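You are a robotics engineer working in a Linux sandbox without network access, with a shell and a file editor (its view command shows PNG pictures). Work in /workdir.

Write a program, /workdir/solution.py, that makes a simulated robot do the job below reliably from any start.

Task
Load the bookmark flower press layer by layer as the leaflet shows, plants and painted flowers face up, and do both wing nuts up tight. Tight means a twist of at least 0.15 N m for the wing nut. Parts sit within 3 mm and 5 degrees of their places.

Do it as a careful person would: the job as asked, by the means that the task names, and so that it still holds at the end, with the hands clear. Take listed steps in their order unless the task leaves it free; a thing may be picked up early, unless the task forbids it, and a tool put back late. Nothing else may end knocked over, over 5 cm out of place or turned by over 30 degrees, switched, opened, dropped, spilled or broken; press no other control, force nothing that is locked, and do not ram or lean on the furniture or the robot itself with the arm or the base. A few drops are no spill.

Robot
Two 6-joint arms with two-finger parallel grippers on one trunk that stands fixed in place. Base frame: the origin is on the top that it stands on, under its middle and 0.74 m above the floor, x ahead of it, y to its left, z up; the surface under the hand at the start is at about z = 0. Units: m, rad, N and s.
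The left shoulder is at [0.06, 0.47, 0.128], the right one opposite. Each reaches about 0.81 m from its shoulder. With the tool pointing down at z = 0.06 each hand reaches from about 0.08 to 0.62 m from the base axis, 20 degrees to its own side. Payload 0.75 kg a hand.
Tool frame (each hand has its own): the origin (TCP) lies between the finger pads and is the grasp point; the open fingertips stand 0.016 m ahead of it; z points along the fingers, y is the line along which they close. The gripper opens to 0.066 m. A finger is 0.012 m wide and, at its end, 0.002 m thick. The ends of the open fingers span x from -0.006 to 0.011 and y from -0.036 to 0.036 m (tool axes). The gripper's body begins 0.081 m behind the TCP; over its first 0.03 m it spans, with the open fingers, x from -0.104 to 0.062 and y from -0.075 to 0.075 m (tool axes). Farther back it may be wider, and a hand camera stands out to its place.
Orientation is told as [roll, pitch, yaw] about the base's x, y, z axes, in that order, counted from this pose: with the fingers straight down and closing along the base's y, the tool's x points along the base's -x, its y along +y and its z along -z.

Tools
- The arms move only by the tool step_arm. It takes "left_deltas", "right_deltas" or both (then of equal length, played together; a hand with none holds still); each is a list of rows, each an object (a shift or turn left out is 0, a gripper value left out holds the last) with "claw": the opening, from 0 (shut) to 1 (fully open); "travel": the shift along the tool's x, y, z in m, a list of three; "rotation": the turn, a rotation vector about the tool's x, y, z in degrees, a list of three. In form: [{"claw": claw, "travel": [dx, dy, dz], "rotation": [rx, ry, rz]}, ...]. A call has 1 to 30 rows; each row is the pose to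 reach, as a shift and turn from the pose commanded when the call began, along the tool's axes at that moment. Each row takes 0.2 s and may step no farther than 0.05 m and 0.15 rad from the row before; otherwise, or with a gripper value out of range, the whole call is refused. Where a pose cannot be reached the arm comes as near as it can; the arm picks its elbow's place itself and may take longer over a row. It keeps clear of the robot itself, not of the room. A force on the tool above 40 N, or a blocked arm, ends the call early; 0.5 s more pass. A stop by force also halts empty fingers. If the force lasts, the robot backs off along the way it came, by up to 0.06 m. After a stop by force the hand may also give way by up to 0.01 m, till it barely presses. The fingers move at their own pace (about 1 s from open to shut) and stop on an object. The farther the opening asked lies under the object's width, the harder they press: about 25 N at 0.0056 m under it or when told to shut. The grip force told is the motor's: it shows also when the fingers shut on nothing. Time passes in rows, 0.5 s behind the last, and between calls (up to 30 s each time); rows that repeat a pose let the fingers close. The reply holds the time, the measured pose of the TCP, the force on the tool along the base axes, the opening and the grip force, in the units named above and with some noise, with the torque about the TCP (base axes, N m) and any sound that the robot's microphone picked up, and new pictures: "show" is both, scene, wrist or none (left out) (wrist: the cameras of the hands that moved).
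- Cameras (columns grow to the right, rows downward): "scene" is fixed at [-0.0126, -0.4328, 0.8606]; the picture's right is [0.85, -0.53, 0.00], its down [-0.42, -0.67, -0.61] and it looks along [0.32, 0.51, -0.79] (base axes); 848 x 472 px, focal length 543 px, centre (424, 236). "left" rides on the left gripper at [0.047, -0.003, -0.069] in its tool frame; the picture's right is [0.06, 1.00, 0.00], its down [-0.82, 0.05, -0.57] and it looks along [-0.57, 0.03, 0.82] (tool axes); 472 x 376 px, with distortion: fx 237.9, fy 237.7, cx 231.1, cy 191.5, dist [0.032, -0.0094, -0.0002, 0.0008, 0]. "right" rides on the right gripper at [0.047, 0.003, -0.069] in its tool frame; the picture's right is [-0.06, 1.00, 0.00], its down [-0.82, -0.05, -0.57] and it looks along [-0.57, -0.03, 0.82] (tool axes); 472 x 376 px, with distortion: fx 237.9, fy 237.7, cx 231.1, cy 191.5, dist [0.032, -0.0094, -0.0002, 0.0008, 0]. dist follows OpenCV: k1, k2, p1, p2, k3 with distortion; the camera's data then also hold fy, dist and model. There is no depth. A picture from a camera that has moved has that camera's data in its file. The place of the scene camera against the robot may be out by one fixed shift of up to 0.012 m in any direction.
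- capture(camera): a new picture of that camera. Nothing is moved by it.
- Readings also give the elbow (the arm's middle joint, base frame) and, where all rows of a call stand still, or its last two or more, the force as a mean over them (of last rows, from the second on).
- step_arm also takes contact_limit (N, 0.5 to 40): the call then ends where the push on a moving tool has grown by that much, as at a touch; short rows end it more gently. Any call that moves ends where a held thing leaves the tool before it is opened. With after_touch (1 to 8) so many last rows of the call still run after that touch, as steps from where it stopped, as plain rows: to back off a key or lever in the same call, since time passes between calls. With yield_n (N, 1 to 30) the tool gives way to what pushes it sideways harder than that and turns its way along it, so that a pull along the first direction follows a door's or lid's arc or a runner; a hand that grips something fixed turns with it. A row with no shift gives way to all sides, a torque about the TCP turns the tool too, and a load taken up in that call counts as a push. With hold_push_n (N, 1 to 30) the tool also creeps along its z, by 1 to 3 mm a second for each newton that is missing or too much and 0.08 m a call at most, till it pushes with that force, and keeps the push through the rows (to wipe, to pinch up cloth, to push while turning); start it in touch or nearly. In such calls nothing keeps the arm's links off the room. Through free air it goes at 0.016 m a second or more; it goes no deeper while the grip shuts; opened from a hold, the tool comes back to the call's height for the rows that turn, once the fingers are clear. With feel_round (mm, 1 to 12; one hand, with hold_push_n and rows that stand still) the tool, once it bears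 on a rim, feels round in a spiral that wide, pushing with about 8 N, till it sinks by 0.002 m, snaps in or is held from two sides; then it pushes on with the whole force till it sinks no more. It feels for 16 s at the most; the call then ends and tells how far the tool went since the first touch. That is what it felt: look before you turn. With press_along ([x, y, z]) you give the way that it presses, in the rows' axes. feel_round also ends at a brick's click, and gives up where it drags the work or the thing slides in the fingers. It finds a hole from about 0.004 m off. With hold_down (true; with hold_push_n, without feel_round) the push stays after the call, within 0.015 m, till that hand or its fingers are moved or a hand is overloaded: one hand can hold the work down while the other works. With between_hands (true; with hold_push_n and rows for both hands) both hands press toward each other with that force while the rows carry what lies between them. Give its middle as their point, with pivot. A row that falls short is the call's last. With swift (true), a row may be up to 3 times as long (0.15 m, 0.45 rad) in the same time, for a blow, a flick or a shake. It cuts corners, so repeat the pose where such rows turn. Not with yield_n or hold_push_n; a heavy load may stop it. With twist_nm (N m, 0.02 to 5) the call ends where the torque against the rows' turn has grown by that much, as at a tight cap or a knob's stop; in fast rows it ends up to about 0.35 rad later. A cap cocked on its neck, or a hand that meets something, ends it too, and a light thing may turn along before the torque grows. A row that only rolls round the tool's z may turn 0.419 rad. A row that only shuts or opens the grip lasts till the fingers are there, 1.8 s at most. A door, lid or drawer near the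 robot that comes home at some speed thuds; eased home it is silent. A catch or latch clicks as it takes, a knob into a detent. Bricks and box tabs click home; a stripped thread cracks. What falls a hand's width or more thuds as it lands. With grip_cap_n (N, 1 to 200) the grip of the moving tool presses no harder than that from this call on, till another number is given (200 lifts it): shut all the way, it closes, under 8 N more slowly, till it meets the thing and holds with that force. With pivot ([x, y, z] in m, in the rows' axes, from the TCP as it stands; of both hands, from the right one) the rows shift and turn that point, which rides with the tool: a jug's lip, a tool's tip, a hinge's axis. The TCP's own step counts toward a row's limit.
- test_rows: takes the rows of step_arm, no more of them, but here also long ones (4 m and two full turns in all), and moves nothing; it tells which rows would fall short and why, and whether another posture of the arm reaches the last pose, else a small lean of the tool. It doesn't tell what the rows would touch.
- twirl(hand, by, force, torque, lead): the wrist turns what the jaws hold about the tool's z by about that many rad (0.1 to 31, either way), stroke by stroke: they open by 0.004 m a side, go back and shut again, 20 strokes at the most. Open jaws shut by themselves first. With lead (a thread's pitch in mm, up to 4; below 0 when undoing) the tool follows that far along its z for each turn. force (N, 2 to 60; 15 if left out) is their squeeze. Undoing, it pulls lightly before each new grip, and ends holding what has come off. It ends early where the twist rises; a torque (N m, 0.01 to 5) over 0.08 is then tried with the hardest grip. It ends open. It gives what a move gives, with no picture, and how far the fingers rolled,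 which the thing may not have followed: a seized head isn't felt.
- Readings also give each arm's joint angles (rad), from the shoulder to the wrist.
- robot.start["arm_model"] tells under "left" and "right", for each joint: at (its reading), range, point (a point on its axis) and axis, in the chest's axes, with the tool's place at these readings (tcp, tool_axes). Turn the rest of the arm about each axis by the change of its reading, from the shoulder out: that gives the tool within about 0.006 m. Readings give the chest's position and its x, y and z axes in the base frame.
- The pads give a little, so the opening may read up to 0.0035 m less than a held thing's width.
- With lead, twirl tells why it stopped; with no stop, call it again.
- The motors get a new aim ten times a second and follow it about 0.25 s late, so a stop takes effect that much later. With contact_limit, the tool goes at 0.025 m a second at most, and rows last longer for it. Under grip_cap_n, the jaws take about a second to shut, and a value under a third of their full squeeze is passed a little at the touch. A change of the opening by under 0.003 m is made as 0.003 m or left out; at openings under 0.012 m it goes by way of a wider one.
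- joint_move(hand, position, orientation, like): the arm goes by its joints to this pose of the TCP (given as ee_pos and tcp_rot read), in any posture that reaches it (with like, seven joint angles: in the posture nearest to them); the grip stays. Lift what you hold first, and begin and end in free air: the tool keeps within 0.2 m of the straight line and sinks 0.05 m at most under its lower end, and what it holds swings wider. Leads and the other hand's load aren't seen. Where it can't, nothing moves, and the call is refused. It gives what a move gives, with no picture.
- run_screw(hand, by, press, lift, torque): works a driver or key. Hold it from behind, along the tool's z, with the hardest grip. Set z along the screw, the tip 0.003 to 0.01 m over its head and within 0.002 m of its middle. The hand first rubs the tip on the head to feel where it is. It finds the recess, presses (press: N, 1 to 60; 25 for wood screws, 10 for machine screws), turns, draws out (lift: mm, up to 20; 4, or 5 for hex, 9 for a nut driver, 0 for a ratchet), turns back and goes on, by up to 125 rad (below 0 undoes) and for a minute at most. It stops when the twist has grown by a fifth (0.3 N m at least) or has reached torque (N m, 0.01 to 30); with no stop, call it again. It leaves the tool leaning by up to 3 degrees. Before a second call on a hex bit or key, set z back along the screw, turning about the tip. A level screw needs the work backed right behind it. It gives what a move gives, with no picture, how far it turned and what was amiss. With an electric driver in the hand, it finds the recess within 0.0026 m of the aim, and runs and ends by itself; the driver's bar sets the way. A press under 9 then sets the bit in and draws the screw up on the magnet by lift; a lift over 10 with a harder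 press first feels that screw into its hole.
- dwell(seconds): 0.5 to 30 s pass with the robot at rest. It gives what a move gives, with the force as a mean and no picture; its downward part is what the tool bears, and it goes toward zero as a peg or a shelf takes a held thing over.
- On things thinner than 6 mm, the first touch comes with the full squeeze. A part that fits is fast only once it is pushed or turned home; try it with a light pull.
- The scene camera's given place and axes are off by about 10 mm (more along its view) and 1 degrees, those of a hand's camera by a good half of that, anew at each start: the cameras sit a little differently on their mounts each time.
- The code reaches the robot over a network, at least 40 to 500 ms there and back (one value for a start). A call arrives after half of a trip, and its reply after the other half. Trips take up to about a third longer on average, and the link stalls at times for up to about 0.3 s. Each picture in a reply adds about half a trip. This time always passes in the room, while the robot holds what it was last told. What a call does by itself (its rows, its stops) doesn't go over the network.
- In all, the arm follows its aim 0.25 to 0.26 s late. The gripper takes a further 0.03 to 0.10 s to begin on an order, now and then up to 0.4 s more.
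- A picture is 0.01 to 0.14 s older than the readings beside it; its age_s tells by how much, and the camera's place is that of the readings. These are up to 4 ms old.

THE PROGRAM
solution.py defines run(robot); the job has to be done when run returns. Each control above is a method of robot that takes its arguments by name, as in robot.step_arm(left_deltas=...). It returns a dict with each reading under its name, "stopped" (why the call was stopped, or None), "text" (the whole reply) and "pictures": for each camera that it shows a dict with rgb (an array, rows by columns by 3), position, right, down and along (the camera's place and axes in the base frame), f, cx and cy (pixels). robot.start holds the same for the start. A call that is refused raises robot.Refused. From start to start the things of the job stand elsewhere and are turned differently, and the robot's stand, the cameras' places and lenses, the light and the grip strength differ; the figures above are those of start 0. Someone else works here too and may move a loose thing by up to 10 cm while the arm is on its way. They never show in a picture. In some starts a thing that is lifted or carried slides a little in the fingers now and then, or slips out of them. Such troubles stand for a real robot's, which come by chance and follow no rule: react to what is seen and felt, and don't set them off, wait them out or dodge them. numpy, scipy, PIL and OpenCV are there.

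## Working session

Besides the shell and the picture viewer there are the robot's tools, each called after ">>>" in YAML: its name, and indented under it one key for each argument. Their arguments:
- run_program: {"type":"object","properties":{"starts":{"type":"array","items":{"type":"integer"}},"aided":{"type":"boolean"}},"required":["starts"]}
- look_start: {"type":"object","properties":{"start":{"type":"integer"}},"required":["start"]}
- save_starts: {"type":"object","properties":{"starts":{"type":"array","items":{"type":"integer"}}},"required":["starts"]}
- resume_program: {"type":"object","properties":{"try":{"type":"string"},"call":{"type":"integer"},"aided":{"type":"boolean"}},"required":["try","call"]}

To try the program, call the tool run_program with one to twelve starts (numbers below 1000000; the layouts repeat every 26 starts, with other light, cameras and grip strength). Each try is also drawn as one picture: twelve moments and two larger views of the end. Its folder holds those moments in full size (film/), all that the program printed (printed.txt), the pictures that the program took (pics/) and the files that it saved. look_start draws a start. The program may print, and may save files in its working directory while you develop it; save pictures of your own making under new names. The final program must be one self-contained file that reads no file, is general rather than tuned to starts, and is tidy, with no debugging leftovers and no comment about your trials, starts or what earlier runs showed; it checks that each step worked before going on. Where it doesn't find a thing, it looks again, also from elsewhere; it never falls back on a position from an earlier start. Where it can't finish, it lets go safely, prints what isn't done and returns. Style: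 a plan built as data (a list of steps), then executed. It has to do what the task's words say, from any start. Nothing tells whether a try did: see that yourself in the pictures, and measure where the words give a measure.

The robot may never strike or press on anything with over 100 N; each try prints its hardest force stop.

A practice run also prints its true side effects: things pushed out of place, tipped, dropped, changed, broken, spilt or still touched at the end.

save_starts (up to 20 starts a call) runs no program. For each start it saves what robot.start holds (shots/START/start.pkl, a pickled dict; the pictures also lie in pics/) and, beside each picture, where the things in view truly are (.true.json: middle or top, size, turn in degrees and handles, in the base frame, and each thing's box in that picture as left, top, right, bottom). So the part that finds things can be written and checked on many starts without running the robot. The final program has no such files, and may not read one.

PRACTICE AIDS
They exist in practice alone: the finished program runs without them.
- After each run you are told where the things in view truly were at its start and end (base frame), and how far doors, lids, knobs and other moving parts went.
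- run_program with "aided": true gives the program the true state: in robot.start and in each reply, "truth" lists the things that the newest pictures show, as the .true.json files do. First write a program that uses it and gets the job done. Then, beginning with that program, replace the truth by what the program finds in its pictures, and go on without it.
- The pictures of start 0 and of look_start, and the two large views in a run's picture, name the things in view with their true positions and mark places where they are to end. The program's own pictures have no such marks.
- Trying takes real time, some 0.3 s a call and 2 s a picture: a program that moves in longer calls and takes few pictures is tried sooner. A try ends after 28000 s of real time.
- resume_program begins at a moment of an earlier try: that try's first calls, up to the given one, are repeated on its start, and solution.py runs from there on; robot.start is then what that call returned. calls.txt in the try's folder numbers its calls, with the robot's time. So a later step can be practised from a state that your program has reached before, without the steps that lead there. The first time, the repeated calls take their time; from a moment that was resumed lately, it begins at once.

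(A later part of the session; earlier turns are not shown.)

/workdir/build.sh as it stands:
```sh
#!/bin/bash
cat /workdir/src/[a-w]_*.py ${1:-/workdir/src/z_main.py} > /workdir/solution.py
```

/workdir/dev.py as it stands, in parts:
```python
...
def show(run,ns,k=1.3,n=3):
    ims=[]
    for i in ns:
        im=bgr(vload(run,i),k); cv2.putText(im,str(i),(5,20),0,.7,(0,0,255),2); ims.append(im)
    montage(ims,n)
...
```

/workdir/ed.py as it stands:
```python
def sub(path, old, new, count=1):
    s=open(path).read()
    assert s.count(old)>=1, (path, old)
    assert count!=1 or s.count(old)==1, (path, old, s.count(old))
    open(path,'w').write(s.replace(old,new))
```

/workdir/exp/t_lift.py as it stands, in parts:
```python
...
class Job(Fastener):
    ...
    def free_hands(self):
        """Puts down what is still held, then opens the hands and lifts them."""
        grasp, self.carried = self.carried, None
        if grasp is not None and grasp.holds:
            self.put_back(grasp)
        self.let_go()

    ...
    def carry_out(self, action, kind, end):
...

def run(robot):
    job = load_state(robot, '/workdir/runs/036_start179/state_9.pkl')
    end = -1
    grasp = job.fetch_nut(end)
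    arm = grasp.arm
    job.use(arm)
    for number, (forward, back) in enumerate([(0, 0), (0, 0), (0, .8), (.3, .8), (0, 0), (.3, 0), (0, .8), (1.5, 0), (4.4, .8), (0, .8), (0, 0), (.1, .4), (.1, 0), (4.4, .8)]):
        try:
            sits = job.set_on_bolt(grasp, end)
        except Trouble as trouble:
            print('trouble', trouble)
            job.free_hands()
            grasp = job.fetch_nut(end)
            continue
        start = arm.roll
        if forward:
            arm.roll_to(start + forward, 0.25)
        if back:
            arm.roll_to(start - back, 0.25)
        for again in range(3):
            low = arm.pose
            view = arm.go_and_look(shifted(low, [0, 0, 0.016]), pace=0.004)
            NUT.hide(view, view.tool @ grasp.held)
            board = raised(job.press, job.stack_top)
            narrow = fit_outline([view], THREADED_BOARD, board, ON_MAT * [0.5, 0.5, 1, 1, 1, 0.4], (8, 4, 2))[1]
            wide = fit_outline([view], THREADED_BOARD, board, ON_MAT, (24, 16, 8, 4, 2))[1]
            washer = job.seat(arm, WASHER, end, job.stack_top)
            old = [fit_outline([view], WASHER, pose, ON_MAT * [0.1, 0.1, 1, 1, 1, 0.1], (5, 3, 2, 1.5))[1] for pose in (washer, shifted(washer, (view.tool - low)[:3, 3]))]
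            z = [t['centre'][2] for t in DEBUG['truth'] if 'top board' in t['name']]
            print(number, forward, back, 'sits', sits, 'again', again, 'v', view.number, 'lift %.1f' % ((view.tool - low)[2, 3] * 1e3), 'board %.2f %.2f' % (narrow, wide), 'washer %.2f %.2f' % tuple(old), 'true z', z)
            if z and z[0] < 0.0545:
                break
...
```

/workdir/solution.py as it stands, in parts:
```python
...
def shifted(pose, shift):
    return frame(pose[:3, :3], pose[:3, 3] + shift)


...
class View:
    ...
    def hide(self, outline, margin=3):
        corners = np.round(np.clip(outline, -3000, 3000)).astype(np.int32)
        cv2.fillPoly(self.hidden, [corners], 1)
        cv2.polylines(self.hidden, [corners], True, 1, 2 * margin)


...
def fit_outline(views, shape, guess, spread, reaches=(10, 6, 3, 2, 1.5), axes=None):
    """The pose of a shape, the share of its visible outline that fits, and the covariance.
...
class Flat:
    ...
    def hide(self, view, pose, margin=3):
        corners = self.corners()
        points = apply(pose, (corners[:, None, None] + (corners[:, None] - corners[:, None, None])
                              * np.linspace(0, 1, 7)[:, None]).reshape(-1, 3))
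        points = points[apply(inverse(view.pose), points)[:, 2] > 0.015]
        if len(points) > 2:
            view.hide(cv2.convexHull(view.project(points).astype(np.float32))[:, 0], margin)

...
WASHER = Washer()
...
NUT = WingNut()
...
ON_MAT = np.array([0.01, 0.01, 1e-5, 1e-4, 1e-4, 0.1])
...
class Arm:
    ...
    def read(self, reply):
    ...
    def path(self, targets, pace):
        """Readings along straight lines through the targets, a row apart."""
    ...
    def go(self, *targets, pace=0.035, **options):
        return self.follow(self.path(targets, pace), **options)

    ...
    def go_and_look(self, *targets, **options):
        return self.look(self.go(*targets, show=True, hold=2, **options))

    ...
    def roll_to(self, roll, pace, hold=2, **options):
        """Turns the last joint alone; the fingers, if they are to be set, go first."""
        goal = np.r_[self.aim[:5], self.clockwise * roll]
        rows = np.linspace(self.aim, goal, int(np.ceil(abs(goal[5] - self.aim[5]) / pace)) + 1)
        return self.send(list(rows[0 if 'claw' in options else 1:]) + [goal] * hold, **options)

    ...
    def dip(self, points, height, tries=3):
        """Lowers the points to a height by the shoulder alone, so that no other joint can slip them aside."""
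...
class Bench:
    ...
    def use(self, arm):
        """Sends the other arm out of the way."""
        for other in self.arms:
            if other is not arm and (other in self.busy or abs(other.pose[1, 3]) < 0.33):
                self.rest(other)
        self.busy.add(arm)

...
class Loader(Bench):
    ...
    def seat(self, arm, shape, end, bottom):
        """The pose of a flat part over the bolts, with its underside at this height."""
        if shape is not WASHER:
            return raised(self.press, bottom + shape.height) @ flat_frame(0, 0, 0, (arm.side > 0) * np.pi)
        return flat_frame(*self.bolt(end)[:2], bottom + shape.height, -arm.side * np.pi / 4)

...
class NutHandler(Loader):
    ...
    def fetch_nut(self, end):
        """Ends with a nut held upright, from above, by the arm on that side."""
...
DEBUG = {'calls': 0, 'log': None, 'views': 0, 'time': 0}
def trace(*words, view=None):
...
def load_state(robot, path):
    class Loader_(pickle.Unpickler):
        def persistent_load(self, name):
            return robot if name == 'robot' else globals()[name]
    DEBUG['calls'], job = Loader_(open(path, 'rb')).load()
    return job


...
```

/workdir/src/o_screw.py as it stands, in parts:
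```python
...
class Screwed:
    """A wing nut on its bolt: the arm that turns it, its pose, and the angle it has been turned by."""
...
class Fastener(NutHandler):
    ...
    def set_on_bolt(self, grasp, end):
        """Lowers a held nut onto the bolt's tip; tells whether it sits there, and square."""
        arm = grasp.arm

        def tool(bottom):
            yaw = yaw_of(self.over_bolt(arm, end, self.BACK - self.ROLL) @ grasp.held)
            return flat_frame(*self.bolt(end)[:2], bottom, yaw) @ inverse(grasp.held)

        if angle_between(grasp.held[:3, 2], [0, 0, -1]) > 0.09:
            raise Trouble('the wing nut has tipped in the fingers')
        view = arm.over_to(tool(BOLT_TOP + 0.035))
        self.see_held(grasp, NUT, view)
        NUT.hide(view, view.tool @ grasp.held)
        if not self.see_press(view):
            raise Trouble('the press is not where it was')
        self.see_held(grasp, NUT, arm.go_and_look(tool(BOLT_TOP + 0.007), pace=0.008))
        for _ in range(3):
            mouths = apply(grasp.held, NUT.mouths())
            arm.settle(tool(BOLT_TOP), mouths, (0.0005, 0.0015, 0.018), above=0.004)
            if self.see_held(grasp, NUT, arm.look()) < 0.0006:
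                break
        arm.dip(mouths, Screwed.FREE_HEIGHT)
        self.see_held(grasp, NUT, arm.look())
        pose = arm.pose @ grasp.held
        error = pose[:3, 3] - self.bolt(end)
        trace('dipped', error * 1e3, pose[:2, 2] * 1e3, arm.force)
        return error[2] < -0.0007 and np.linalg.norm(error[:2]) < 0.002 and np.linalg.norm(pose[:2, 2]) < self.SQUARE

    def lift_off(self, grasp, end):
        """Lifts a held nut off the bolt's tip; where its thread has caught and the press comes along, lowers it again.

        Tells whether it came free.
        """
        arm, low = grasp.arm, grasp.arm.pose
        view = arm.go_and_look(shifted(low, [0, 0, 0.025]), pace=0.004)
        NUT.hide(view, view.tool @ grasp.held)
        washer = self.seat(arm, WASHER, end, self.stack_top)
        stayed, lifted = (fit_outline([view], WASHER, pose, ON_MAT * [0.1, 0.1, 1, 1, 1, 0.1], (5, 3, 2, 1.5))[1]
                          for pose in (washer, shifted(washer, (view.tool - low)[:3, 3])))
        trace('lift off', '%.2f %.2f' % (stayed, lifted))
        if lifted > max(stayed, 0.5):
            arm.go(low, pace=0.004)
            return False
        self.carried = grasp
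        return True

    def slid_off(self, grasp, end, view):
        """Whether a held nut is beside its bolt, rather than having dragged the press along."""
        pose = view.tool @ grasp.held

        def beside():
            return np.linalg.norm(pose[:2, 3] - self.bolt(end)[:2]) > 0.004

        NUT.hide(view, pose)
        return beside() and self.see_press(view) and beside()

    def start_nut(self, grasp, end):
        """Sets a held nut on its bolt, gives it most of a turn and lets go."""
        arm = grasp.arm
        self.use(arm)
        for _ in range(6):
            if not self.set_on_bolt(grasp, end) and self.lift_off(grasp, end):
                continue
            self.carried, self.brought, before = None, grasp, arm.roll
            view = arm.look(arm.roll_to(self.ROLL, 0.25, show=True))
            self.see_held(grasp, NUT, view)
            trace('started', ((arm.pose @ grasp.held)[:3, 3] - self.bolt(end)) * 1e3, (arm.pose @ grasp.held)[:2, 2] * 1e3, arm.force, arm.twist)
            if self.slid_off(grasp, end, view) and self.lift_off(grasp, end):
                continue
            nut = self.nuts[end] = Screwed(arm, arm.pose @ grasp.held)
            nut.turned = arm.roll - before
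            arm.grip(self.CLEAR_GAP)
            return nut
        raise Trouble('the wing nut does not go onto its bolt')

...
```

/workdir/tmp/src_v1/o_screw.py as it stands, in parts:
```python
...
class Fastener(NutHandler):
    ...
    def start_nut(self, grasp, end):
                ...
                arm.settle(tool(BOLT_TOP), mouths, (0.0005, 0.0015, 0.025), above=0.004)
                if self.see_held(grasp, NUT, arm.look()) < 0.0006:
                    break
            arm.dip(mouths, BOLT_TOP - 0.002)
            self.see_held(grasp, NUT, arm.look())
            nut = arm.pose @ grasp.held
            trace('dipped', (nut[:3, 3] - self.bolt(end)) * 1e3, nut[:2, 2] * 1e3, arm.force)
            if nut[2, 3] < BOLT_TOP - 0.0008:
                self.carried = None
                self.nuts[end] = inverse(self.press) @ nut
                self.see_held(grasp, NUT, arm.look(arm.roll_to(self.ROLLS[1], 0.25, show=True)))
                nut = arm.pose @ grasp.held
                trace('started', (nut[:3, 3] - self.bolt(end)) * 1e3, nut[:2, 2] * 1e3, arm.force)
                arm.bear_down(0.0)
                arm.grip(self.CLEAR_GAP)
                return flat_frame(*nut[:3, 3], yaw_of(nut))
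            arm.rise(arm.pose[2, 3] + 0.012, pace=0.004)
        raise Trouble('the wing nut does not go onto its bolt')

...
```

```bash
cd /workdir && cat > tmp/edit1.py <<'EOF'
import sys
sys.path.insert(0,'/workdir')
from ed import sub
p='/workdir/src/o_screw.py'
s=open(p).read()
a=s.index('    def lift_off(self, grasp, end):')
b=s.index('    def slid_off(')
s=s[:a]+'''    def lift_off(self, grasp, end):
        """Turns a held nut back out of the thread and lifts it; tells whether the washer is seen to stay behind.

        Otherwise the press may hang on the nut, and it is lowered again.
        """
        arm = grasp.arm
        arm.roll_to(-self.ROLL, 0.25)
        low = arm.pose
        view = arm.go_and_look(shifted(low, [0, 0, 0.03]), pace=0.004)
        NUT.hide(view, view.tool @ grasp.held)
        washer = self.seat(arm, WASHER, end, self.stack_top)
        _, share, _ = fit_outline([view], WASHER, washer, ON_MAT * [0.5, 0.5, 1, 1, 1, 0.1], (14, 8, 5, 3, 2, 1.5))
        trace('lift off', '%.2f' % share)
        if share < 0.52:
            arm.go(low, pace=0.004)
            return False
        self.carried = grasp
        return True

'''+s[b:]
open(p,'w').write(s)
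sub(p,'''        arm.dip(mouths, Screwed.FREE_HEIGHT)
''','''        self.carried = None
        arm.dip(mouths, Screwed.FREE_HEIGHT)
''')
sub(p,'''            self.carried, self.brought, before = None, grasp, arm.roll
''','''            self.brought, before = grasp, arm.roll
''')
EOF
python tmp/edit1.py && python - <<'EOF'
s=open('/workdir/exp/t_lift.py').read()
a=s.index('def run(robot):')
s=s[:a]+'''def run(robot):
    job = load_state(robot, '/workdir/runs/036_start179/state_9.pkl')
    end = -1
    grasp = job.fetch_nut(end)
    arm = grasp.arm
    job.use(arm)
    for number, forward in enumerate([0, 0, 0, .3, 0, 4.4, 0, 1.5, 0, 0]):
        try:
            sits = job.set_on_bolt(grasp, end)
            if forward:
                arm.roll_to(arm.roll + forward, 0.25)
            free = job.lift_off(grasp, end)
        except Trouble as trouble:
            print('trouble', trouble)
            job.free_hands()
            grasp = job.fetch_nut(end)
            continue
        z = [t['centre'] for t in DEBUG['truth'] if 'top board' in t['name']]
        print(number, forward, 'sits', sits, 'free', free, 'true', z)
        if not free:
            break
    job.free_hands()
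    job.carry_out('fasten', 'wing nut', -1)
'''
open('/workdir/exp/t_lift2.py','w').write(s)
EOF
./build.sh exp/t_lift2.py && python -c "import ast;ast.parse(open('solution.py').read())"
```

```text
(no output)
```

>>> resume_program:
  try: "036_start179"
  call: 202
  aided: true

```text
start 179: the program crashed; ended at 546 s after 50 calls; force stops 1, the hardest at 40 N; side effects: press nut0 is still touched; picture: runs/038_start179/film.png
truly, at the start (base frame, m): corrugated card middle [0.275, 0.24, 0.019], turned -90.0 degrees; pansy sheet middle [0.37, -0.27, 0.019], turned -90.0 degrees; pink blotter middle [0.465, 0.24, 0.019], turned -90.0 degrees; corrugated card middle [0.465, -0.27, 0.019], turned -90.0 degrees; fern sheet middle [0.37, 0.24, 0.019], turned -90.0 degrees; pink blotter middle [0.275, -0.27, 0.019], turned -90.0 degrees; painted top board middle [0.47, -0.015, 0.014], turned -90.0 degrees; washer middle [0.26, 0.01, 0.018], turned -90.0 degrees; washer middle [0.26, -0.04, 0.018], turned -90.0 degrees; wing nut middle [0.207, 0.09, 0.007], turned -174.0 degrees; wing nut middle [0.293, -0.076, 0.015], turned -91.0 degrees; press base middle [0.36, -0.015, 0.038], turned -90.0 degrees; blue project board middle [0.375, -0.015, 0.009], turned -90.0 degrees; leaflet middle [0.635, -0.015, 0.133], turned -90.0 degrees; coloured pencil middle [0.631, 0.461, 0.09], turned -160.0 degrees; coloured pencil middle [0.663, 0.447, 0.084], turned -70.0 degrees
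truly, at the end (base frame, m): painted top board middle [0.329, -0.025, 0.052], turned -66.0 degrees; washer middle [0.296, 0.052, 0.059], turned -108.0 degrees; wing nut middle [0.246, 0.05, 0.056], turned -171.0 degrees; press base middle [0.329, -0.024, 0.038], turned -66.0 degrees; blue project board middle [0.375, -0.015, 0.008], turned -90.0 degrees; pink t-shirt middle [0.311, -0.557, 0.032], its own corners (two of the hem, then the upper outer ends) [[0.209, -0.584, 0.002], [0.298, -0.599, 0.001], [0.384, -0.629, 0.003], [0.273, -0.464, 0.001]], the middle of its top edge [0.407, -0.523, 0.009], 23% lying open; leaflet middle [0.635, -0.015, 0.133], turned -90.0 degrees
0 0 sits True free True true [[0.328, -0.023, 0.052]]
trouble the press is not where it was
Traceback (most recent call last):
  File "solution.py", line 2716, in run
    sits = job.set_on_bolt(grasp, end)
  File "solution.py", line 2326, in set_on_bolt
    raise Trouble('the press is not where it was')
<run_path>.Trouble: the press is not where it was

During handling of the above exception, another exception occurred:

Traceback (most recent call last):
  File "solution.py", line 2723, in run
    grasp = job.fetch_nut(end)
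  File "solution.py", line 2269, in fetch_nut
    near = self.put_nut_down(grasp, end, tilt)
  File "solution.py", line 2233, in put_nut_down
    view = arm.over_to(shifted(tool, [0, 0, 0.03]))
  File "solution.py", line 1406, in over_to
    return (self.go_and_look if look else self.go)(*stops, target, **options)
           ~~~~~~~~~~~~~~~~~~~~~~~~~~~~~~~~~~~~~~~^^^^^^^^^^^^^^^^^^^^^^^^^^^
  File "solution.py", line 1409, in go_and_look
    return self.look(self.go(*targets, show=True, hold=2, **options))
                     ~~~~~~~^^^^^^^^^^^^^^^^^^^^^^^^^^^^^^^^^^^^^^^^
  File "solution.py", line 1390, in go
    return self.follow(self.path(targets, pace), **options)
           ~~~~~~~~~~~^^^^^^^^^^^^^^^^^^^^^^^^^^^^^^^^^^^^^
  File "solution.py", line 1381, in follow
    reply = self.send(aims + aims[-1:] * hold, **options)
  File "solution.py", line 1349, in send
    raise Trouble(f"the {self.hand} arm stopped: {reply['stopped'] or short[0]}")
<run_path>.Trouble: the left arm stopped: stopped in row 8 (left hand): the force on the tool passed its limit at 40 N (the readings are from after the stop); the commanded pose is now the measured one
```

```bash
cd /workdir && cat runs/038_start179/trace.txt | cut -c1-220; cat runs/038_start179/calls.txt | sed -n 200,240p | cut -c1-150
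```

```text
c203 t390 v1 look left n 2908 surprise [ 0.035 -0.078  0.076  0.109 -0.079  0.192] odd 0 tool [-39.6 130.  170.3]
c203 t390 noted [('wing nut', [-74.0, -63.0, 12.0]), ('wing nut', [-166.0, 97.0, 10.0])]
c205 t401 v2 look right n 1471 surprise [ 0.4 -0.2  0.1  0.5  1.2 -0.6] odd 1 tool [-84.3 -46.5  58.9]
c206 t404 v3 look right n 1157 surprise [-0.1  0.1 -0.1 -1.1  0.6 -1.4] odd 2 tool [-82.  -48.4  61.3]
c206 t404 noted [('wing nut', [-74.0, -59.0, 12.0]), ('wing nut', [-169.0, 97.0, 8.0])]
c206 t404 noted [('wing nut', [-74.0, -58.0, 12.0])]
c206 t404 nut [-73.8 -58.9  13.5] axis [-1.  0.  0.] wings [-0.  -1.   0.3] 0.86
c206 t404 plan 0.67 0 pinch 0.52
c207 t414 v4 look right n 1158 surprise [-0.262  0.415 -0.02  -0.592 -0.546  0.477] odd 1 tool [-89.7 -58.3  57.9]
c207 t414 take nut right lean -38 moved [ 1.3 -0.5  0.3 -8.7  1.2  8.5] grip [ 5.5  0.  12.8] 0.3
c208 t416 settle 1 worst 0.34
c209 t418 settle 0 worst 0.96
c210 t420 gripped 0.0319 off [ 0.2  0.1  0.3 -2.1 -1.4 -6.3]
c211 t422 v5 look right n 1198 surprise [-0.4 -0.2  0.   0.3 -0.9  2.3] odd 4 tool [-87.7 -59.5  52. ]
c211 t422 held [ -0.1   0.   -1.3   2.2 -26.9  -2.4] 0.94
c211 t422 set down (-0.11, -0.125) axis [-0.2  0.1  1. ] wings [-0.3 -1.   0.1] 0 0.05212763716864979
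c212 t429 v6 look right n 1413 surprise [ 0.1 -0.2  0.2  2.  -0.5 -2.9] odd 3 tool [ -98.8 -131.6   57.5]
c212 t429 held [-0.3 -0.   1.2 -2.2 23.6  0.4] 0.96
c214 t433 settle 1 worst 0.36
c217 t438 v7 look right n 1390 surprise [-0.1  0.  -0.2 -0.2 -2.3  1.3] odd 5 tool [-101.9 -131.2   68.9]
c217 t438 noted [('wing nut', [-110.0, -127.0, 8.0])]
c218 t445 v8 look right n 1549 surprise [-0.2 -0.   0.1 -0.9 -1.1  1.5] odd 1 tool [-102.3 -113.    67.2]
c219 t448 v9 look right n 1580 surprise [-0.   0.  -0.1 -0.2  1.1 -1.2] odd 1 tool [-101.5 -113.1   67.3]
c219 t448 noted [('wing nut', [-109.0, -127.0, 8.0])]
c219 t448 noted [('wing nut', [-108.0, -124.0, 9.0])]
c219 t448 nut [-109.1 -127.2    8.2] axis [-0.  0.  1.] wings [ 0.3  1.  -0. ] 0.85
c220 t455 v10 look right n 1878 surprise [-0.044  0.308  0.093  0.159  0.019  0.641] odd 1 tool [-109.  -127.7   60.4]
c220 t455 take nut right lean 0 moved [ 0.1 -0.1 -0.1 -1.  -0.4  2.8] grip [ 0. -0.  9.] 0.0
c221 t456 settle 1 worst 0.35
c224 t461 settle 2 worst 0.40
c225 t463 gripped 0.0319 off [-0.2 -0.3  0.5 -4.9  3.6 -0.3]
c226 t465 v11 look right n 1697 surprise [ 0.1 -0.   0.1  0.7 -0.1 -1.4] odd 2 tool [-109.7 -127.8   54.1]
c226 t465 held [-0.2 -0.3  0.7 -1.9  0.6  2.1] 1.00
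c227 t472 v12 look right n 1714 surprise [ 0.5 -0.6 -0.1  0.4  0.  -1. ] odd 1 tool [-14.8 -83.2 122.5]
c227 t472 held [ 0.  -0.1  0.1  2.2  2.  -1.7] 0.99
c227 t472 press [-15.8  -0.1] 0.91 [-15.5   0.4] 90.33 0.67 ['0.67', '0.67', '0.67']
c228 t474 v13 look right n 1587 surprise [ 0.081  0.047 -0.279 -0.607  0.023 -0.141] odd 1 tool [-15.2 -82.5  96.6]
c228 t474 held [ 0.1  0.  -0.3 -2.3  0.4  0.5] 0.99
c229 t476 settle 1 worst 0.67
c230 t0 v14 look right n 1557 surprise [-0.2  0.1 -0.  -0.4 -0.   1.1] odd 1 tool [-14.7 -82.1  92.3]
c230 t0 held [-0.  -0.  -0.   1.5  1.8  0. ] 0.99
c232 t0 v15 look right n 1564 surprise [ 0.2  0.2  0.  -1.   0.6  0. ] odd 2 tool [-14.9 -82.1  88.4]
c232 t0 held [ -0.4   0.2   0.4  -9.3 -17.8   1.3] 0.97
c232 t0 dipped [-0.6  0.5 -1.8] [26.9 11.5] [-2.  -2.7  2.4]
c234 t483 v16 look right n 1378 surprise [ 0.   0.1  0.1  1.   0.6 -0.1] odd 0 tool [-14.1 -83.5 114.6]
c234 t483 lift off 0.74
c235 t486 v17 look right n 2055 surprise [ 0.1 -0.1  0.2 -1.  -0.   0.4] odd 1 tool [-14.5 -82.8 124.2]
c235 t486 held [  1.3  -0.2   0.3 -29.1  51.   23.6] 0.85
c235 t486 press [-19.1   1.1] 0.49 [-19.5   1.3] 89.77 0.26 ['0.26', '0.26']
c241 t505 v18 look right n 1162 surprise [-0.3  0.3 -0.1 -1.  -0.8  0.7] odd 1 tool [-151.7  102.2   61.1]
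c242 t509 v19 look right n 731 surprise [ 0.   0.1  0.3 -0.7  1.1 -0.4] odd 0 tool [-152.8  106.7   60.9]
c242 t509 noted [('wing nut', [-165.0, 99.0, 1.0])]
c242 t509 noted [('wing nut', [-166.0, 97.0, 8.0])]
c242 t509 nut [-166.9   96.7    7.3] axis [-0.1  1.  -0. ] wings [0.9 0.1 0.3] 0.72
c242 t509 plan 2.77 None pinch 1.17
c245 t527 v20 look left n 717 surprise [ 0.1  0.3 -0.1 -3.7 -0.7  0.5] odd 2 tool [-171.8  104.9   47.9]
c245 t527 take nut left lean 0 moved [ -0.5  -0.1  -0.2   0.3 -19.5 -17.2] grip [ 5.2 -3.2  9.9] 1.1652705562276702
c246 t528 settle 1 worst 0.63
c249 t532 settle 2 worst 0.77
c250 t539 gripped 0.0099 off [-0.4 -1.   0.9 -7.2 -0.6 -0.4]
c251 t541 v21 look left n 701 surprise [ 0.1  0.2 -0.1 -2.4 -1.5  0.6] odd 2 tool [-174.4  105.5   41.8]
c251 t541 held [ -1.   -2.8  -2.2  -9.3 -82.1  -3.8] 0.79
c251 t541 set down (-0.13, 0.065) axis [-0.1  1.  -0. ] wings [1.  0.1 0.2] None 0.0017223589635106508
c252 t546 NOTE step_arm stopped in row 8 (left hand): the force on the tool passed its limit at 40 N (the readings are from after the stop); the commanded pose is now the measured one ['stops so far: 1, the hardest at 40
200 383.8 s capture
201 385.6 s step_arm
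202 387.6 s step_arm
203 390.5 s step_arm
204 396.3 s step_arm
205 400.9 s step_arm
206 404.4 s step_arm
207 414.5 s step_arm
208 416.0 s step_arm
209 417.8 s step_arm
210 420.2 s step_arm
211 422.2 s step_arm
212 429.3 s step_arm
213 431.8 s step_arm
214 433.0 s step_arm
215 434.6 s step_arm
216 436.2 s step_arm
217 438.4 s step_arm
218 445.3 s step_arm
219 448.5 s step_arm
220 454.9 s step_arm
221 456.3 s step_arm
222 458.1 s step_arm
223 459.3 s step_arm
224 460.6 s step_arm
225 462.6 s step_arm
226 464.6 s step_arm
227 471.8 s step_arm
228 474.1 s step_arm
229 475.6 s step_arm
230 475.9 s capture
231 477.9 s step_arm
232 478.2 s capture
233 480.5 s step_arm
234 483.3 s step_arm
235 486.2 s step_arm
236 493.2 s step_arm
237 495.2 s step_arm
238 496.6 s step_arm
239 498.4 s step_arm
240 500.7 s step_arm
```

View /workdir/runs/038_start179/film.png

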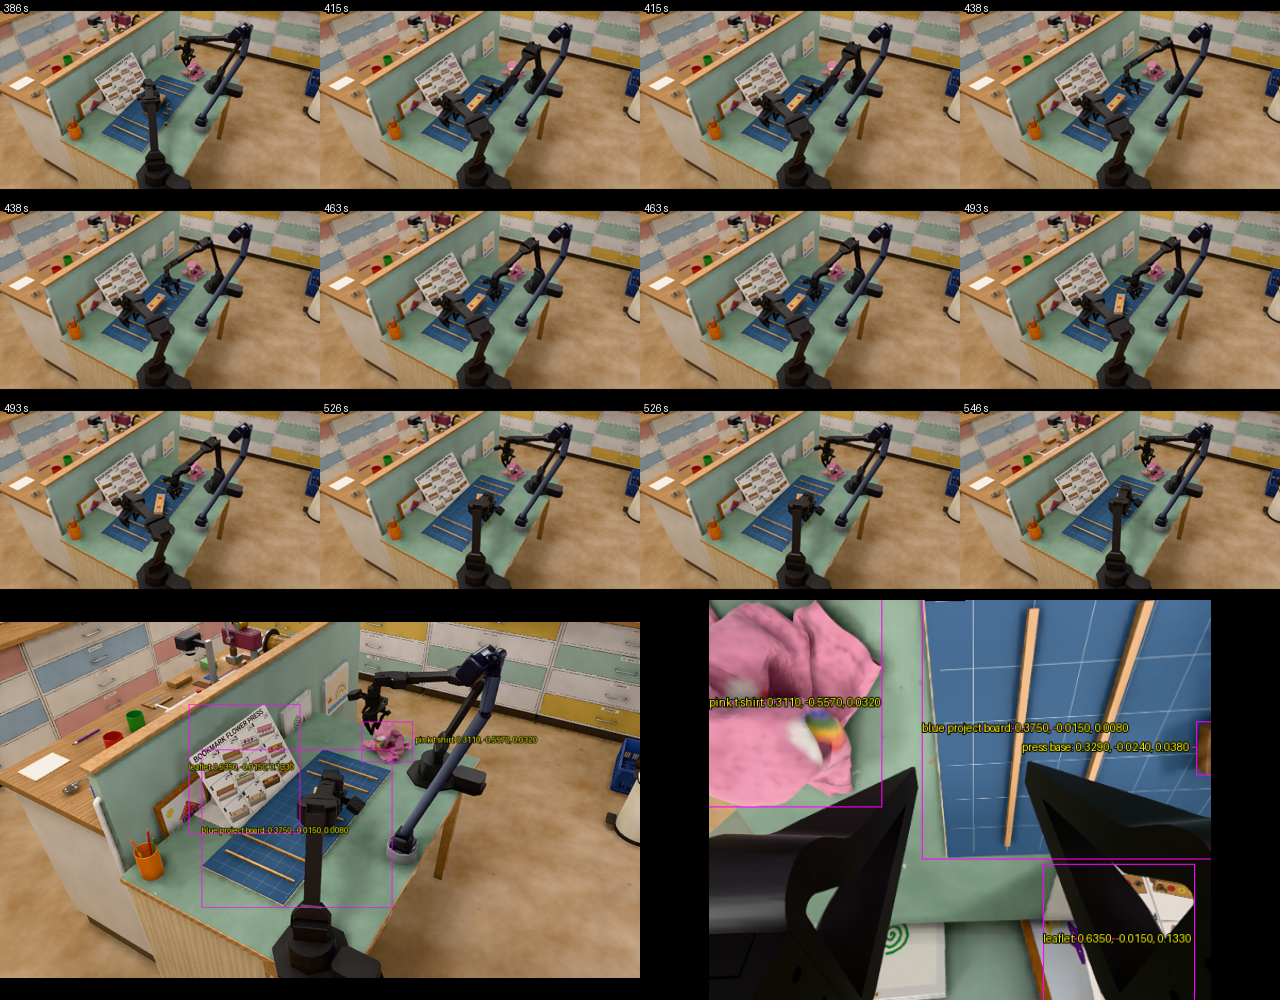

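```bash
cd /workdir && cat dev.py | head -80; ls runs/038_start179/views
```

```text
import glob,pickle,json,os
for f in sorted(glob.glob('/workdir/src/[a-w]_*.py')): exec(compile(open(f).read(),f,'exec'))
np.set_printoptions(precision=4,suppress=True,linewidth=170)
def load(path):
    p=json.load(open(path[:-4]+'.json')); p['rgb']=cv2.imread(path)[...,::-1]; return View(p)
def bgr(v,k=1):
    im=np.ascontiguousarray(v.rgb[...,::-1]).astype(np.uint8)
    return cv2.resize(im,None,fx=k,fy=k,interpolation=cv2.INTER_CUBIC) if k!=1 else im
def dots(im,pts,col=(0,0,255),k=1,r=0):
    for p in np.reshape(pts,(-1,2)):
        if np.abs(p).max()<5000: cv2.circle(im,tuple(np.round((p+.5)*k-.5).astype(int)),r,col,-1)
    return im
def montage(ims,n,path='/workdir/tmp/a.png'):
    ims=list(ims)
    while len(ims)%n: ims.append(ims[0]*0)
    cv2.imwrite(path,np.vstack([np.hstack(ims[i:i+n]) for i in range(0,len(ims),n)]))
def rectify(v,z,x0,x1,y0,y1,res):
    X,Y=np.meshgrid(np.arange(x1,x0,-res),np.arange(y1,y0,-res),indexing='ij')
    px=v.project(np.stack([X,Y,X*0+z],-1)).astype(np.float32)
    return cv2.remap(bgr(v),px[...,0],px[...,1],cv2.INTER_CUBIC)
SPREAD=np.array([.02,.02,.02,.08,.08,.08])
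def tool(r,h): return frame(Rotation.from_euler('xyz',r[h+'_tcp_rot']).as_matrix()@TOOL_DOWN,r[h+'_ee_pos'])
MATY={0:.035,20:.035,14:.085,19:.085,22:.085}
def matpose(s): return flat_frame(.375,MATY.get(s%26,-.015),0,0)
NOM=[(STRIP,flat_frame(x,y,.021,np.pi/2)) for x in(-.1,-.005,.09) for y in(-.255,.255)]+[(BASE,flat_frame(-.015,0,.022,np.pi/2)),(BOARD,flat_frame(.095,0,.02,np.pi/2))]
DEBUG['offline']=True
def vload(run,n):
    s=pickle.load(open(f'{run}/views/{n:03d}.pkl','rb')); v=View.__new__(View); v.__dict__.update(s)
    v.rgb=v.rgb.astype(np.float32); v.hidden=np.unpackbits(v.hidden)[:v.height*v.width].reshape(v.height,v.width).copy(); return v
def lastrun(s=None): return sorted(glob.glob('/workdir/runs/*_start%s'%('*' if s is None else s)))[-1]
def allviews():
    out=[]
    for s in pickle.load(open('/workdir/tmp/V.pkl','rb')):
        v=View.__new__(View); v.__dict__.update(s); v.rgb=v.rgb.astype(np.float32); out.append(v)
    return out
def show(run,ns,k=1.3,n=3):
    ims=[]
    for i in ns:
        im=bgr(vload(run,i),k); cv2.putText(im,str(i),(5,20),0,.7,(0,0,255),2); ims.append(im)
    montage(ims,n)
def crop(v,p,k=4,size=400,poses=(),label=None):
    M=np.array([[k,0,size/2-k*p[0]],[0,k,size/2-k*p[1]]])
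    im=cv2.warpAffine(bgr(v),M,(size,size),flags=cv2.INTER_CUBIC)
    for pose,col in zip(poses,((0,0,255),(0,255,0),(255,0,255))):
        for _,px in NUT.outlines(v,pose):
            cv2.polylines(im,[np.round((px*k+M[:,2])*16).astype(np.int32)],True,col,1,cv2.LINE_AA,4)
    if label is not None: cv2.putText(im,str(label),(5,20),0,.7,(0,0,255),2)
    return im
def tips(run,ns,k=3,size=480,n=4,z=.012):
    run=glob.glob('/workdir/runs/'+run+'*')[0]
    montage([crop(v,v.project(apply(v.tool,[0,0,z])),k,size,label=i) for i in ns for v in [vload(run,i)]],n)
001.pkl
002.pkl
003.pkl
004.pkl
005.pkl
006.pkl
007.pkl
008.pkl
009.pkl
010.pkl
011.pkl
012.pkl
013.pkl
014.pkl
015.pkl
016.pkl
017.pkl
018.pkl
019.pkl
020.pkl
021.pkl
```

```bash
cd /workdir && python -c "
from dev import *
show('runs/038_start179',[12,15,16,17],1.5,2)
"; sed -n 28,40p runs/038_start179/joints.txt | cut -c1-260
```

```text
c231 r n5 daim   -0.6   11.3    4.7    0.4   -0.2    0.5 | dq   -0.0    6.8    2.2    0.8   -3.7   -1.0 | lag   -1.5   -4.8   -7.9    3.1    2.4    1.1 | sag   -1.5  -19.0   -5.7    3.9   -1.3    0.1 | gap 31.9 F [-2.  -2.7  2.4]
c233 r n6 daim    0.0    0.0    0.0    0.0    0.0 -809.3 | dq   -4.6    3.7   -2.0    3.1    1.7 -772.6 | lag    3.1   -8.5   -5.9   -0.0    0.7  -35.6 | sag   -1.5  -18.1   -5.7    3.9   -1.3    0.1 | gap 31.9 F [-7.8 -9.3 -2.2]
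c234 r n10 daim   -4.6  -45.5  -68.0    3.9   88.0   35.7 | dq    0.0  -20.6  -59.4   -0.2   86.3   -4.3 | lag   -1.6  -33.5  -14.4    4.0    2.5    4.5 | sag   -1.5  -18.1   -5.7    3.9   -1.3    0.1 | gap 31.9 F [ 2.   1.8 -6.6]
c235 r n9 daim   12.2  -29.6   27.9  -19.8  -25.4  781.6 | dq    7.6  -27.2   12.0  -14.0  -16.2  783.1 | lag    3.1  -35.9    1.5   -1.8   -6.7    2.9 | sag   -1.5  -19.5   -7.2    3.9   -1.0    0.1 | gap 31.9 F [10.3 11.5  0.5]
c236 r n29 daim  109.9 -158.1  555.3   25.3 -350.7 3052.3 | dq  112.9 -190.0  562.1   21.2 -363.6 3051.7 | lag    0.0   -3.9   -5.3    2.3    6.2    3.5 | sag   -0.9  -21.2   -5.7    2.4   -2.1   -0.3 | gap 31.9 F [0.  0.3 5.6]
c237 r n6 daim   -6.1   33.8   21.4   -4.3  -53.0   -3.9 | dq   -4.2   35.0   16.2    0.6  -41.5   -4.7 | lag   -1.9   -5.2   -0.1   -2.6   -5.2    4.2 | sag   -1.7  -21.2   -7.6    1.6    1.9   -0.4 | gap 31.9 F [-0.6  0.1  4.3]
c238 l n3 daim    0.7  -10.4   -1.3   -2.7   -1.8   -2.4 | dq   -2.4   -9.4    5.3    1.0    1.4   -1.5 | lag    2.0  -18.5   -6.7   -2.7   -2.0    4.4 | sag    0.0  -17.0   -7.0    0.0    0.0    0.0 | gap 66.1 F [ 0.5 -0.5 -4.2]
c239 r n3 daim    1.9  -11.1   -7.1    2.3    5.7   -4.0 | dq   -0.0    0.1    0.7   -0.4    0.2    0.2 | lag    0.1  -16.4   -8.0    0.0    0.3    0.0 | sag    0.0  -17.0   -7.0    0.0    0.0    0.0 | gap 66.1 F [-2.3 -2.  -3. ]
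c240 r n7 daim   -0.1 -138.4 -142.4   -0.0  266.7   -0.0 | dq   -0.7 -128.0 -138.1    0.4  266.4   -4.9 | lag    0.7  -26.8  -12.2   -0.4    0.7    4.9 | sag    0.0  -17.0   -7.0    0.0    0.0    0.0 | gap 66.1 F [ 0.7  1.4 -6.9]
c241 r n12 daim  337.6  636.3 -776.6 -194.1   -1.4 -399.0 | dq  338.8  616.0 -787.4 -193.3    4.6 -395.2 | lag   -0.5   -6.4   -1.5   -1.2   -5.3    1.1 | sag    0.0  -16.1   -7.1    0.0   -0.9    0.0 | gap 46.7 F [1.1 1.9 3.6]
c242 r n12 daim  -10.9 -189.6  403.5  -16.9 -518.8 -449.5 | dq  -10.0 -187.1  401.9  -20.8 -517.9 -442.9 | lag   -1.4   -8.9    0.2    2.8   -6.2   -5.5 | sag   -1.4  -17.0   -7.1    0.3   -0.9    0.0 | gap 46.7 F [0.6 1.7 4.9]
c243 r n17 daim -951.0 -938.9  673.8  212.8  709.4  -34.9 | dq -951.6 -933.4  688.7  209.0  702.4  -46.0 | lag   -0.9  -14.4  -14.8    6.6    0.8    5.5 | sag   -0.2  -17.0   -6.2    2.1   -1.8    0.0 | gap 46.7 F [ 1.1  1.  -6.9]
c244 l n30 daim  719.1  634.9 -213.1   -5.0 -381.8 -2427.1 | dq  721.6  616.5 -218.8   -6.9 -380.7 -2423.4 | lag   -0.5   -0.1   -1.0   -0.8   -3.1    0.7 | sag    0.0  -17.0   -7.0    0.0    0.0    0.0 | gap 30.0 F [-0.1 -0.6  5. ]
```

View /workdir/tmp/a.png

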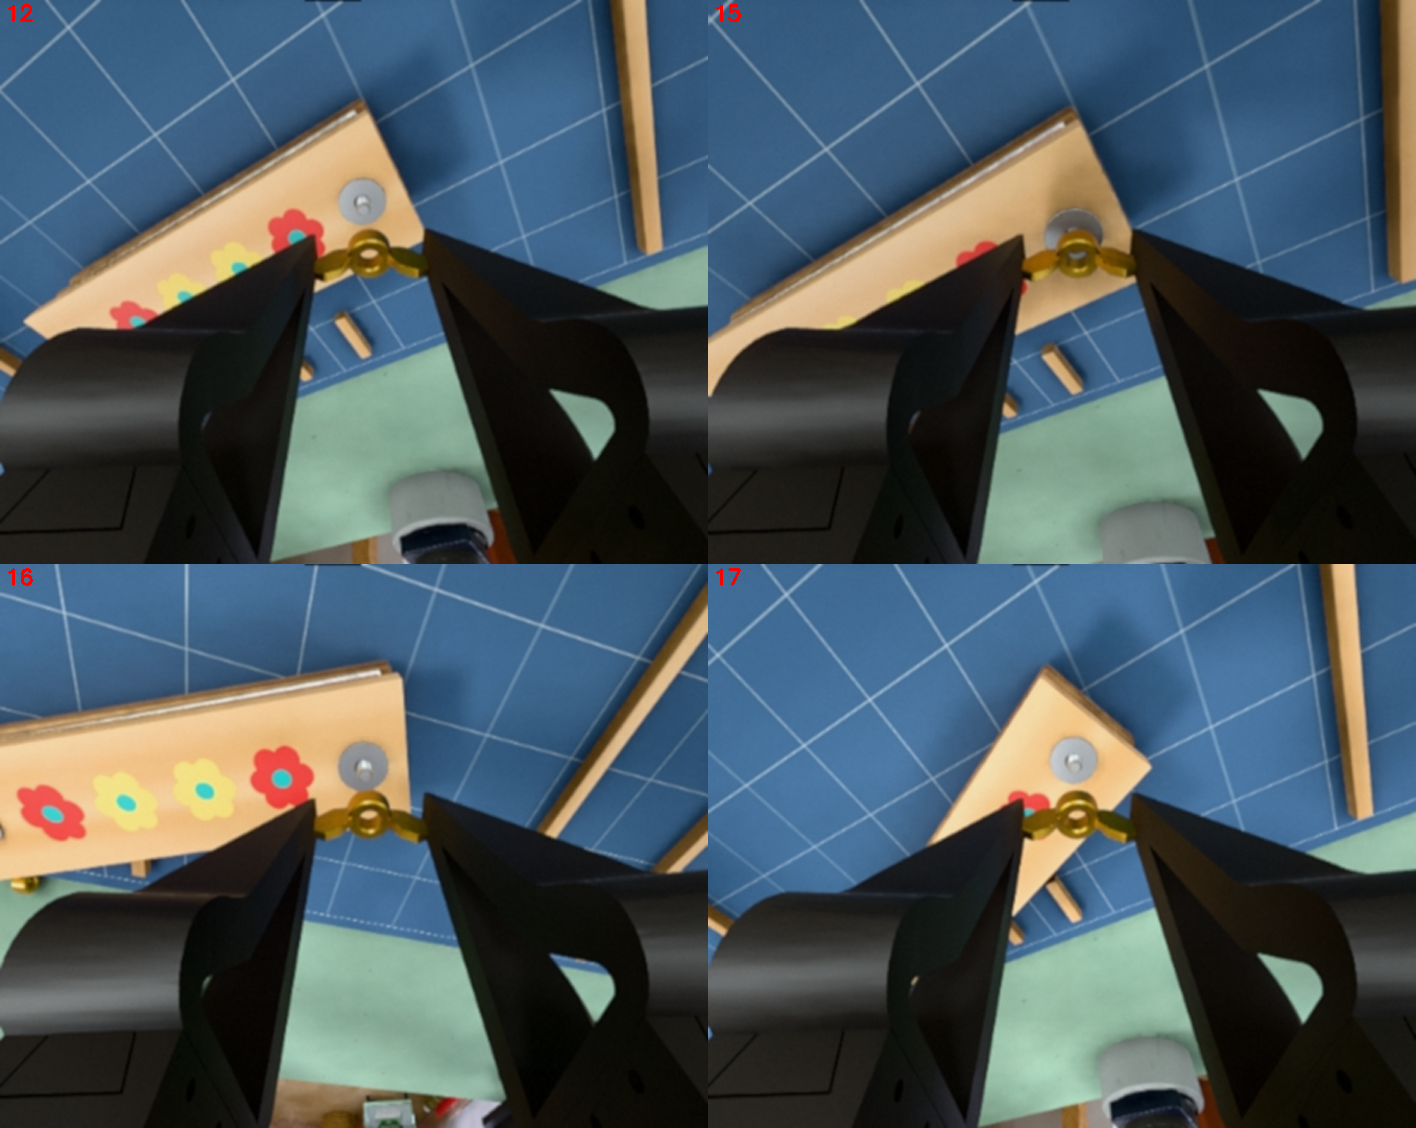

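```bash
cd /workdir && ls runs | tail -12; cat runs/037_start179/printed.txt; grep -h "dipped\|lift off\|started" runs/036*/trace.txt | cut -c1-160; echo; grep -h "dipped" runs/02[345]*/trace.txt | cut -c1-120 | awk '{print}' | head -90
```

```text
035_start170
035_start172
035_start174
035_start178
035_start179
035_start180
035_start181
036_start174
036_start178
036_start179
037_start179
038_start179
0 0 0 sits False again 0 v 16 lift 14.5 board 0.88 0.88 washer 0.74 0.00 true z [0.052]
1 0 0 sits False again 0 v 21 lift 14.6 board 0.81 0.81 washer 0.77 0.00 true z [0.052]
trouble the wing nut has tipped in the fingers
3 0.3 0.8 sits True again 0 v 48 lift 13.6 board 0.65 0.63 washer 0.82 0.00 true z [0.052]
4 0 0 sits True again 0 v 53 lift 13.8 board 0.84 0.86 washer 0.28 0.00 true z [0.052]
5 0.3 0 sits True again 0 v 58 lift 10.9 board 0.76 0.38 washer 0.17 0.87 true z [0.059]
5 0.3 0 sits True again 1 v 59 lift 14.9 board 1.00 0.51 washer 0.73 0.00 true z [0.052]
6 0 0.8 sits False again 0 v 64 lift 14.5 board 1.00 0.60 washer 0.77 0.00 true z [0.052]
7 1.5 0 sits True again 0 v 69 lift 10.2 board 0.69 0.77 washer 0.37 0.00 true z [0.058]
7 1.5 0 sits True again 1 v 70 lift 16.0 board 1.00 0.55 washer 0.88 0.00 true z [0.052]
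8 4.4 0.8 sits True again 0 v 75 lift 13.5 board 0.89 0.81 washer 0.82 0.00 true z [0.052]
trouble the wing nut has tipped in the fingers
10 0 0 sits True again 0 v 84 lift 13.2 board 1.00 0.89 washer 0.93 0.00 true z [0.052]
11 0.1 0.4 sits True again 0 v 89 lift 13.6 board 1.00 0.53 washer 0.75 0.00 true z [0.052]
12 0.1 0 sits True again 0 v 94 lift 8.8 board 0.69 0.65 washer 0.16 0.80 true z [0.058]
12 0.1 0 sits True again 1 v 95 lift 15.0 board 0.16 0.13 washer 0.16 0.00 true z [0.052]
trouble the press is not where it was
c275 t0 dipped [ 0.7  0.5 -1.6] [1.  7.1] [-4.2 -4.6  5.2]
c276 t548 started [ 0.   0.5 -2.7] [-10.1  -0.6] [-5.3 -7.3  1.6] 0.05080669665260209
c477 t0 dipped [ 0.4 -0.2 -1.6] [7.5 8.3] [-8.5 10.3  0.4]
c478 t1122 started [ 0.5 -0.  -2.4] [1.9 2.8] [-5.2  6.3  1. ] 0.02551298319216464
c285 t0 dipped [-1.3 -0.8 -2.9] [  9.3 -10.8] [-2.9 -3.8  2.9]
c286 t500 started [-0.2 -0.6 -4.2] [25.7 -7.5] [-2.6 -4.4  2.5] 0.05706362285696447
c421 t0 dipped [-0.3 -0.1 -1.5] [13.6 -4.4] [-3.3  3.1  4. ]
c422 t811 started [-0.4 -0.1 -2.7] [ 4.6 -5. ] [-1.8  1.1  3. ] 0.047050400175770835
c238 t0 dipped [-1.1  0.  -3. ] [ 4.5 -5.7] [1.  2.  6.9]
c239 t490 started [-0.1  0.2 -3. ] [2.1 0.6] [-5.7 -5.8  1.7] 0.054165473724786715
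c358 t0 dipped [ 0.8 -0.4 -2.2] [-33.8 -14.8] [-1.9  2.8  5.1]
c359 t810 started [ 1.  -0.4 -3.1] [-12.  -41.8] [-1.6  1.8  3. ] 0.05949007569654732

c277 t0 dipped [-0.9 -0.3 -1.1] [74.1 40.8] [-6.  -7.9  1.3]
c288 t0 dipped [-1.1 -0.7 -1.7] [86.9 47.7] [-6.1 -7.6 -0.4]
c312 t0 dipped [ 0.3  0.6 -2.4] [ 28.9 -24.6] [ -7.3 -11.1   0.8]
c426 t0 dipped [-0.7  0.9 -1.6] [ 15.5 -35.9] [-4.6  6.8 -0.4]
c271 t0 dipped [-0.2 -0.1 -2.4] [1.7 6.5] [-5.8 -5.9  1.1]
c374 t0 dipped [ 1.2 -0.3 -1.4] [-14.   -7.4] [-4.   6.   5.5]
c334 t0 dipped [-0.8 -0.2 -1.3] [70.3 32.6] [-5.4 -7.7  1.7]
c346 t0 dipped [-1.  -0.6 -1.5] [66.8 31.1] [-5.9 -7.6 -0.2]
c375 t0 dipped [-1.4 -0.8 -2.1] [ 3.4 -3.2] [-4.6 -7.6 -0.4]
c484 t0 dipped [ 0.6 -0.2 -1.2] [  0.1 -11.3] [-8.3  9.7  0.4]
c247 t0 dipped [-0.3  0.3 -1.1] [-10.6   1.5] [-4.3 -5.   1.5]
c468 t0 dipped [-0.1 -0.1 -1.3] [ 8.7 -4. ] [-9.1 13.6  1.2]
c239 t0 dipped [ 0.4  0.4 -2. ] [3.  7.9] [ -9.1 -10.5  -1.8]
c363 t0 dipped [-0.5  0.7 -1.9] [ 0.648 -0.493] [-9.2 12.3 -0.4]
c277 t0 dipped [ 0.4  0.5 -1.4] [-0.2  1.4] [-4.  -4.2  3.7]
c370 t0 dipped [ 0.7  0.  -1.3] [  7.5 -25.7] [-0.4  1.4  3. ]
c336 t0 dipped [ 1.1  0.3 -1.7] [ 4.9 -0.9] [0.1 0.5 5.8]
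c457 t0 dipped [-0.325 -0.887 -0.449] [-1.6 61.5] [-3.8  4.6  3.4]
c467 t0 dipped [ 0.1 -0.4 -2. ] [ 0.9 -3.5] [-4.7  6.5  1.8]
c286 t0 dipped [ 0.   0.1 -1.1] [66.9 31.1] [-3.1 -3.7  3.5]
c296 t0 dipped [ 0.1 -0.4 -2.3] [-2.9  4.2] [-2.1 -3.3  4.7]
c436 t0 dipped [ 0.4 -0.7 -1.5] [ 5.  -0.3] [-3.6  4.6  4.3]
c276 t0 dipped [ 1.2  0.9 -1.2] [-36.  -62.2] [-3.1 -3.8  2.4]
c286 t0 dipped [ 1.   1.7 -1.2] [-12.4  -7.9] [ -8.  -11.3   4.3]
c303 t0 dipped [-0.   0.4 -1.4] [-20.9  -0. ] [-3.8 -5.1  2. ]
c533 t0 dipped [-0.305  0.05  -0.775] [ 8.2 -3. ] [-6.2  7.1  2.2]
c281 t0 dipped [-0.6 -0.  -2.5] [9.  0.9] [-4.4 -6.2  1. ]
c442 t0 dipped [-0.1 -0.6 -1. ] [ 8.6 -1.8] [-8.5 11.   1.3]
c294 t0 dipped [ 1.5  2.  -0.9] [ 0.1 -2.5] [-2.7 -3.4  2.6]
c305 t0 dipped [ 1.7  2.  -1.2] [-11.3  -9.6] [ -9.5 -16.2   0. ]
c326 t0 dipped [ 0.5 -0.9 -1.2] [ 0.1 35.7] [-11.5 -18.3  -1.6]
c493 t0 dipped [-0.1 -0.4 -1.3] [26.4 -1.2] [-2.2  3.   0.3]
```

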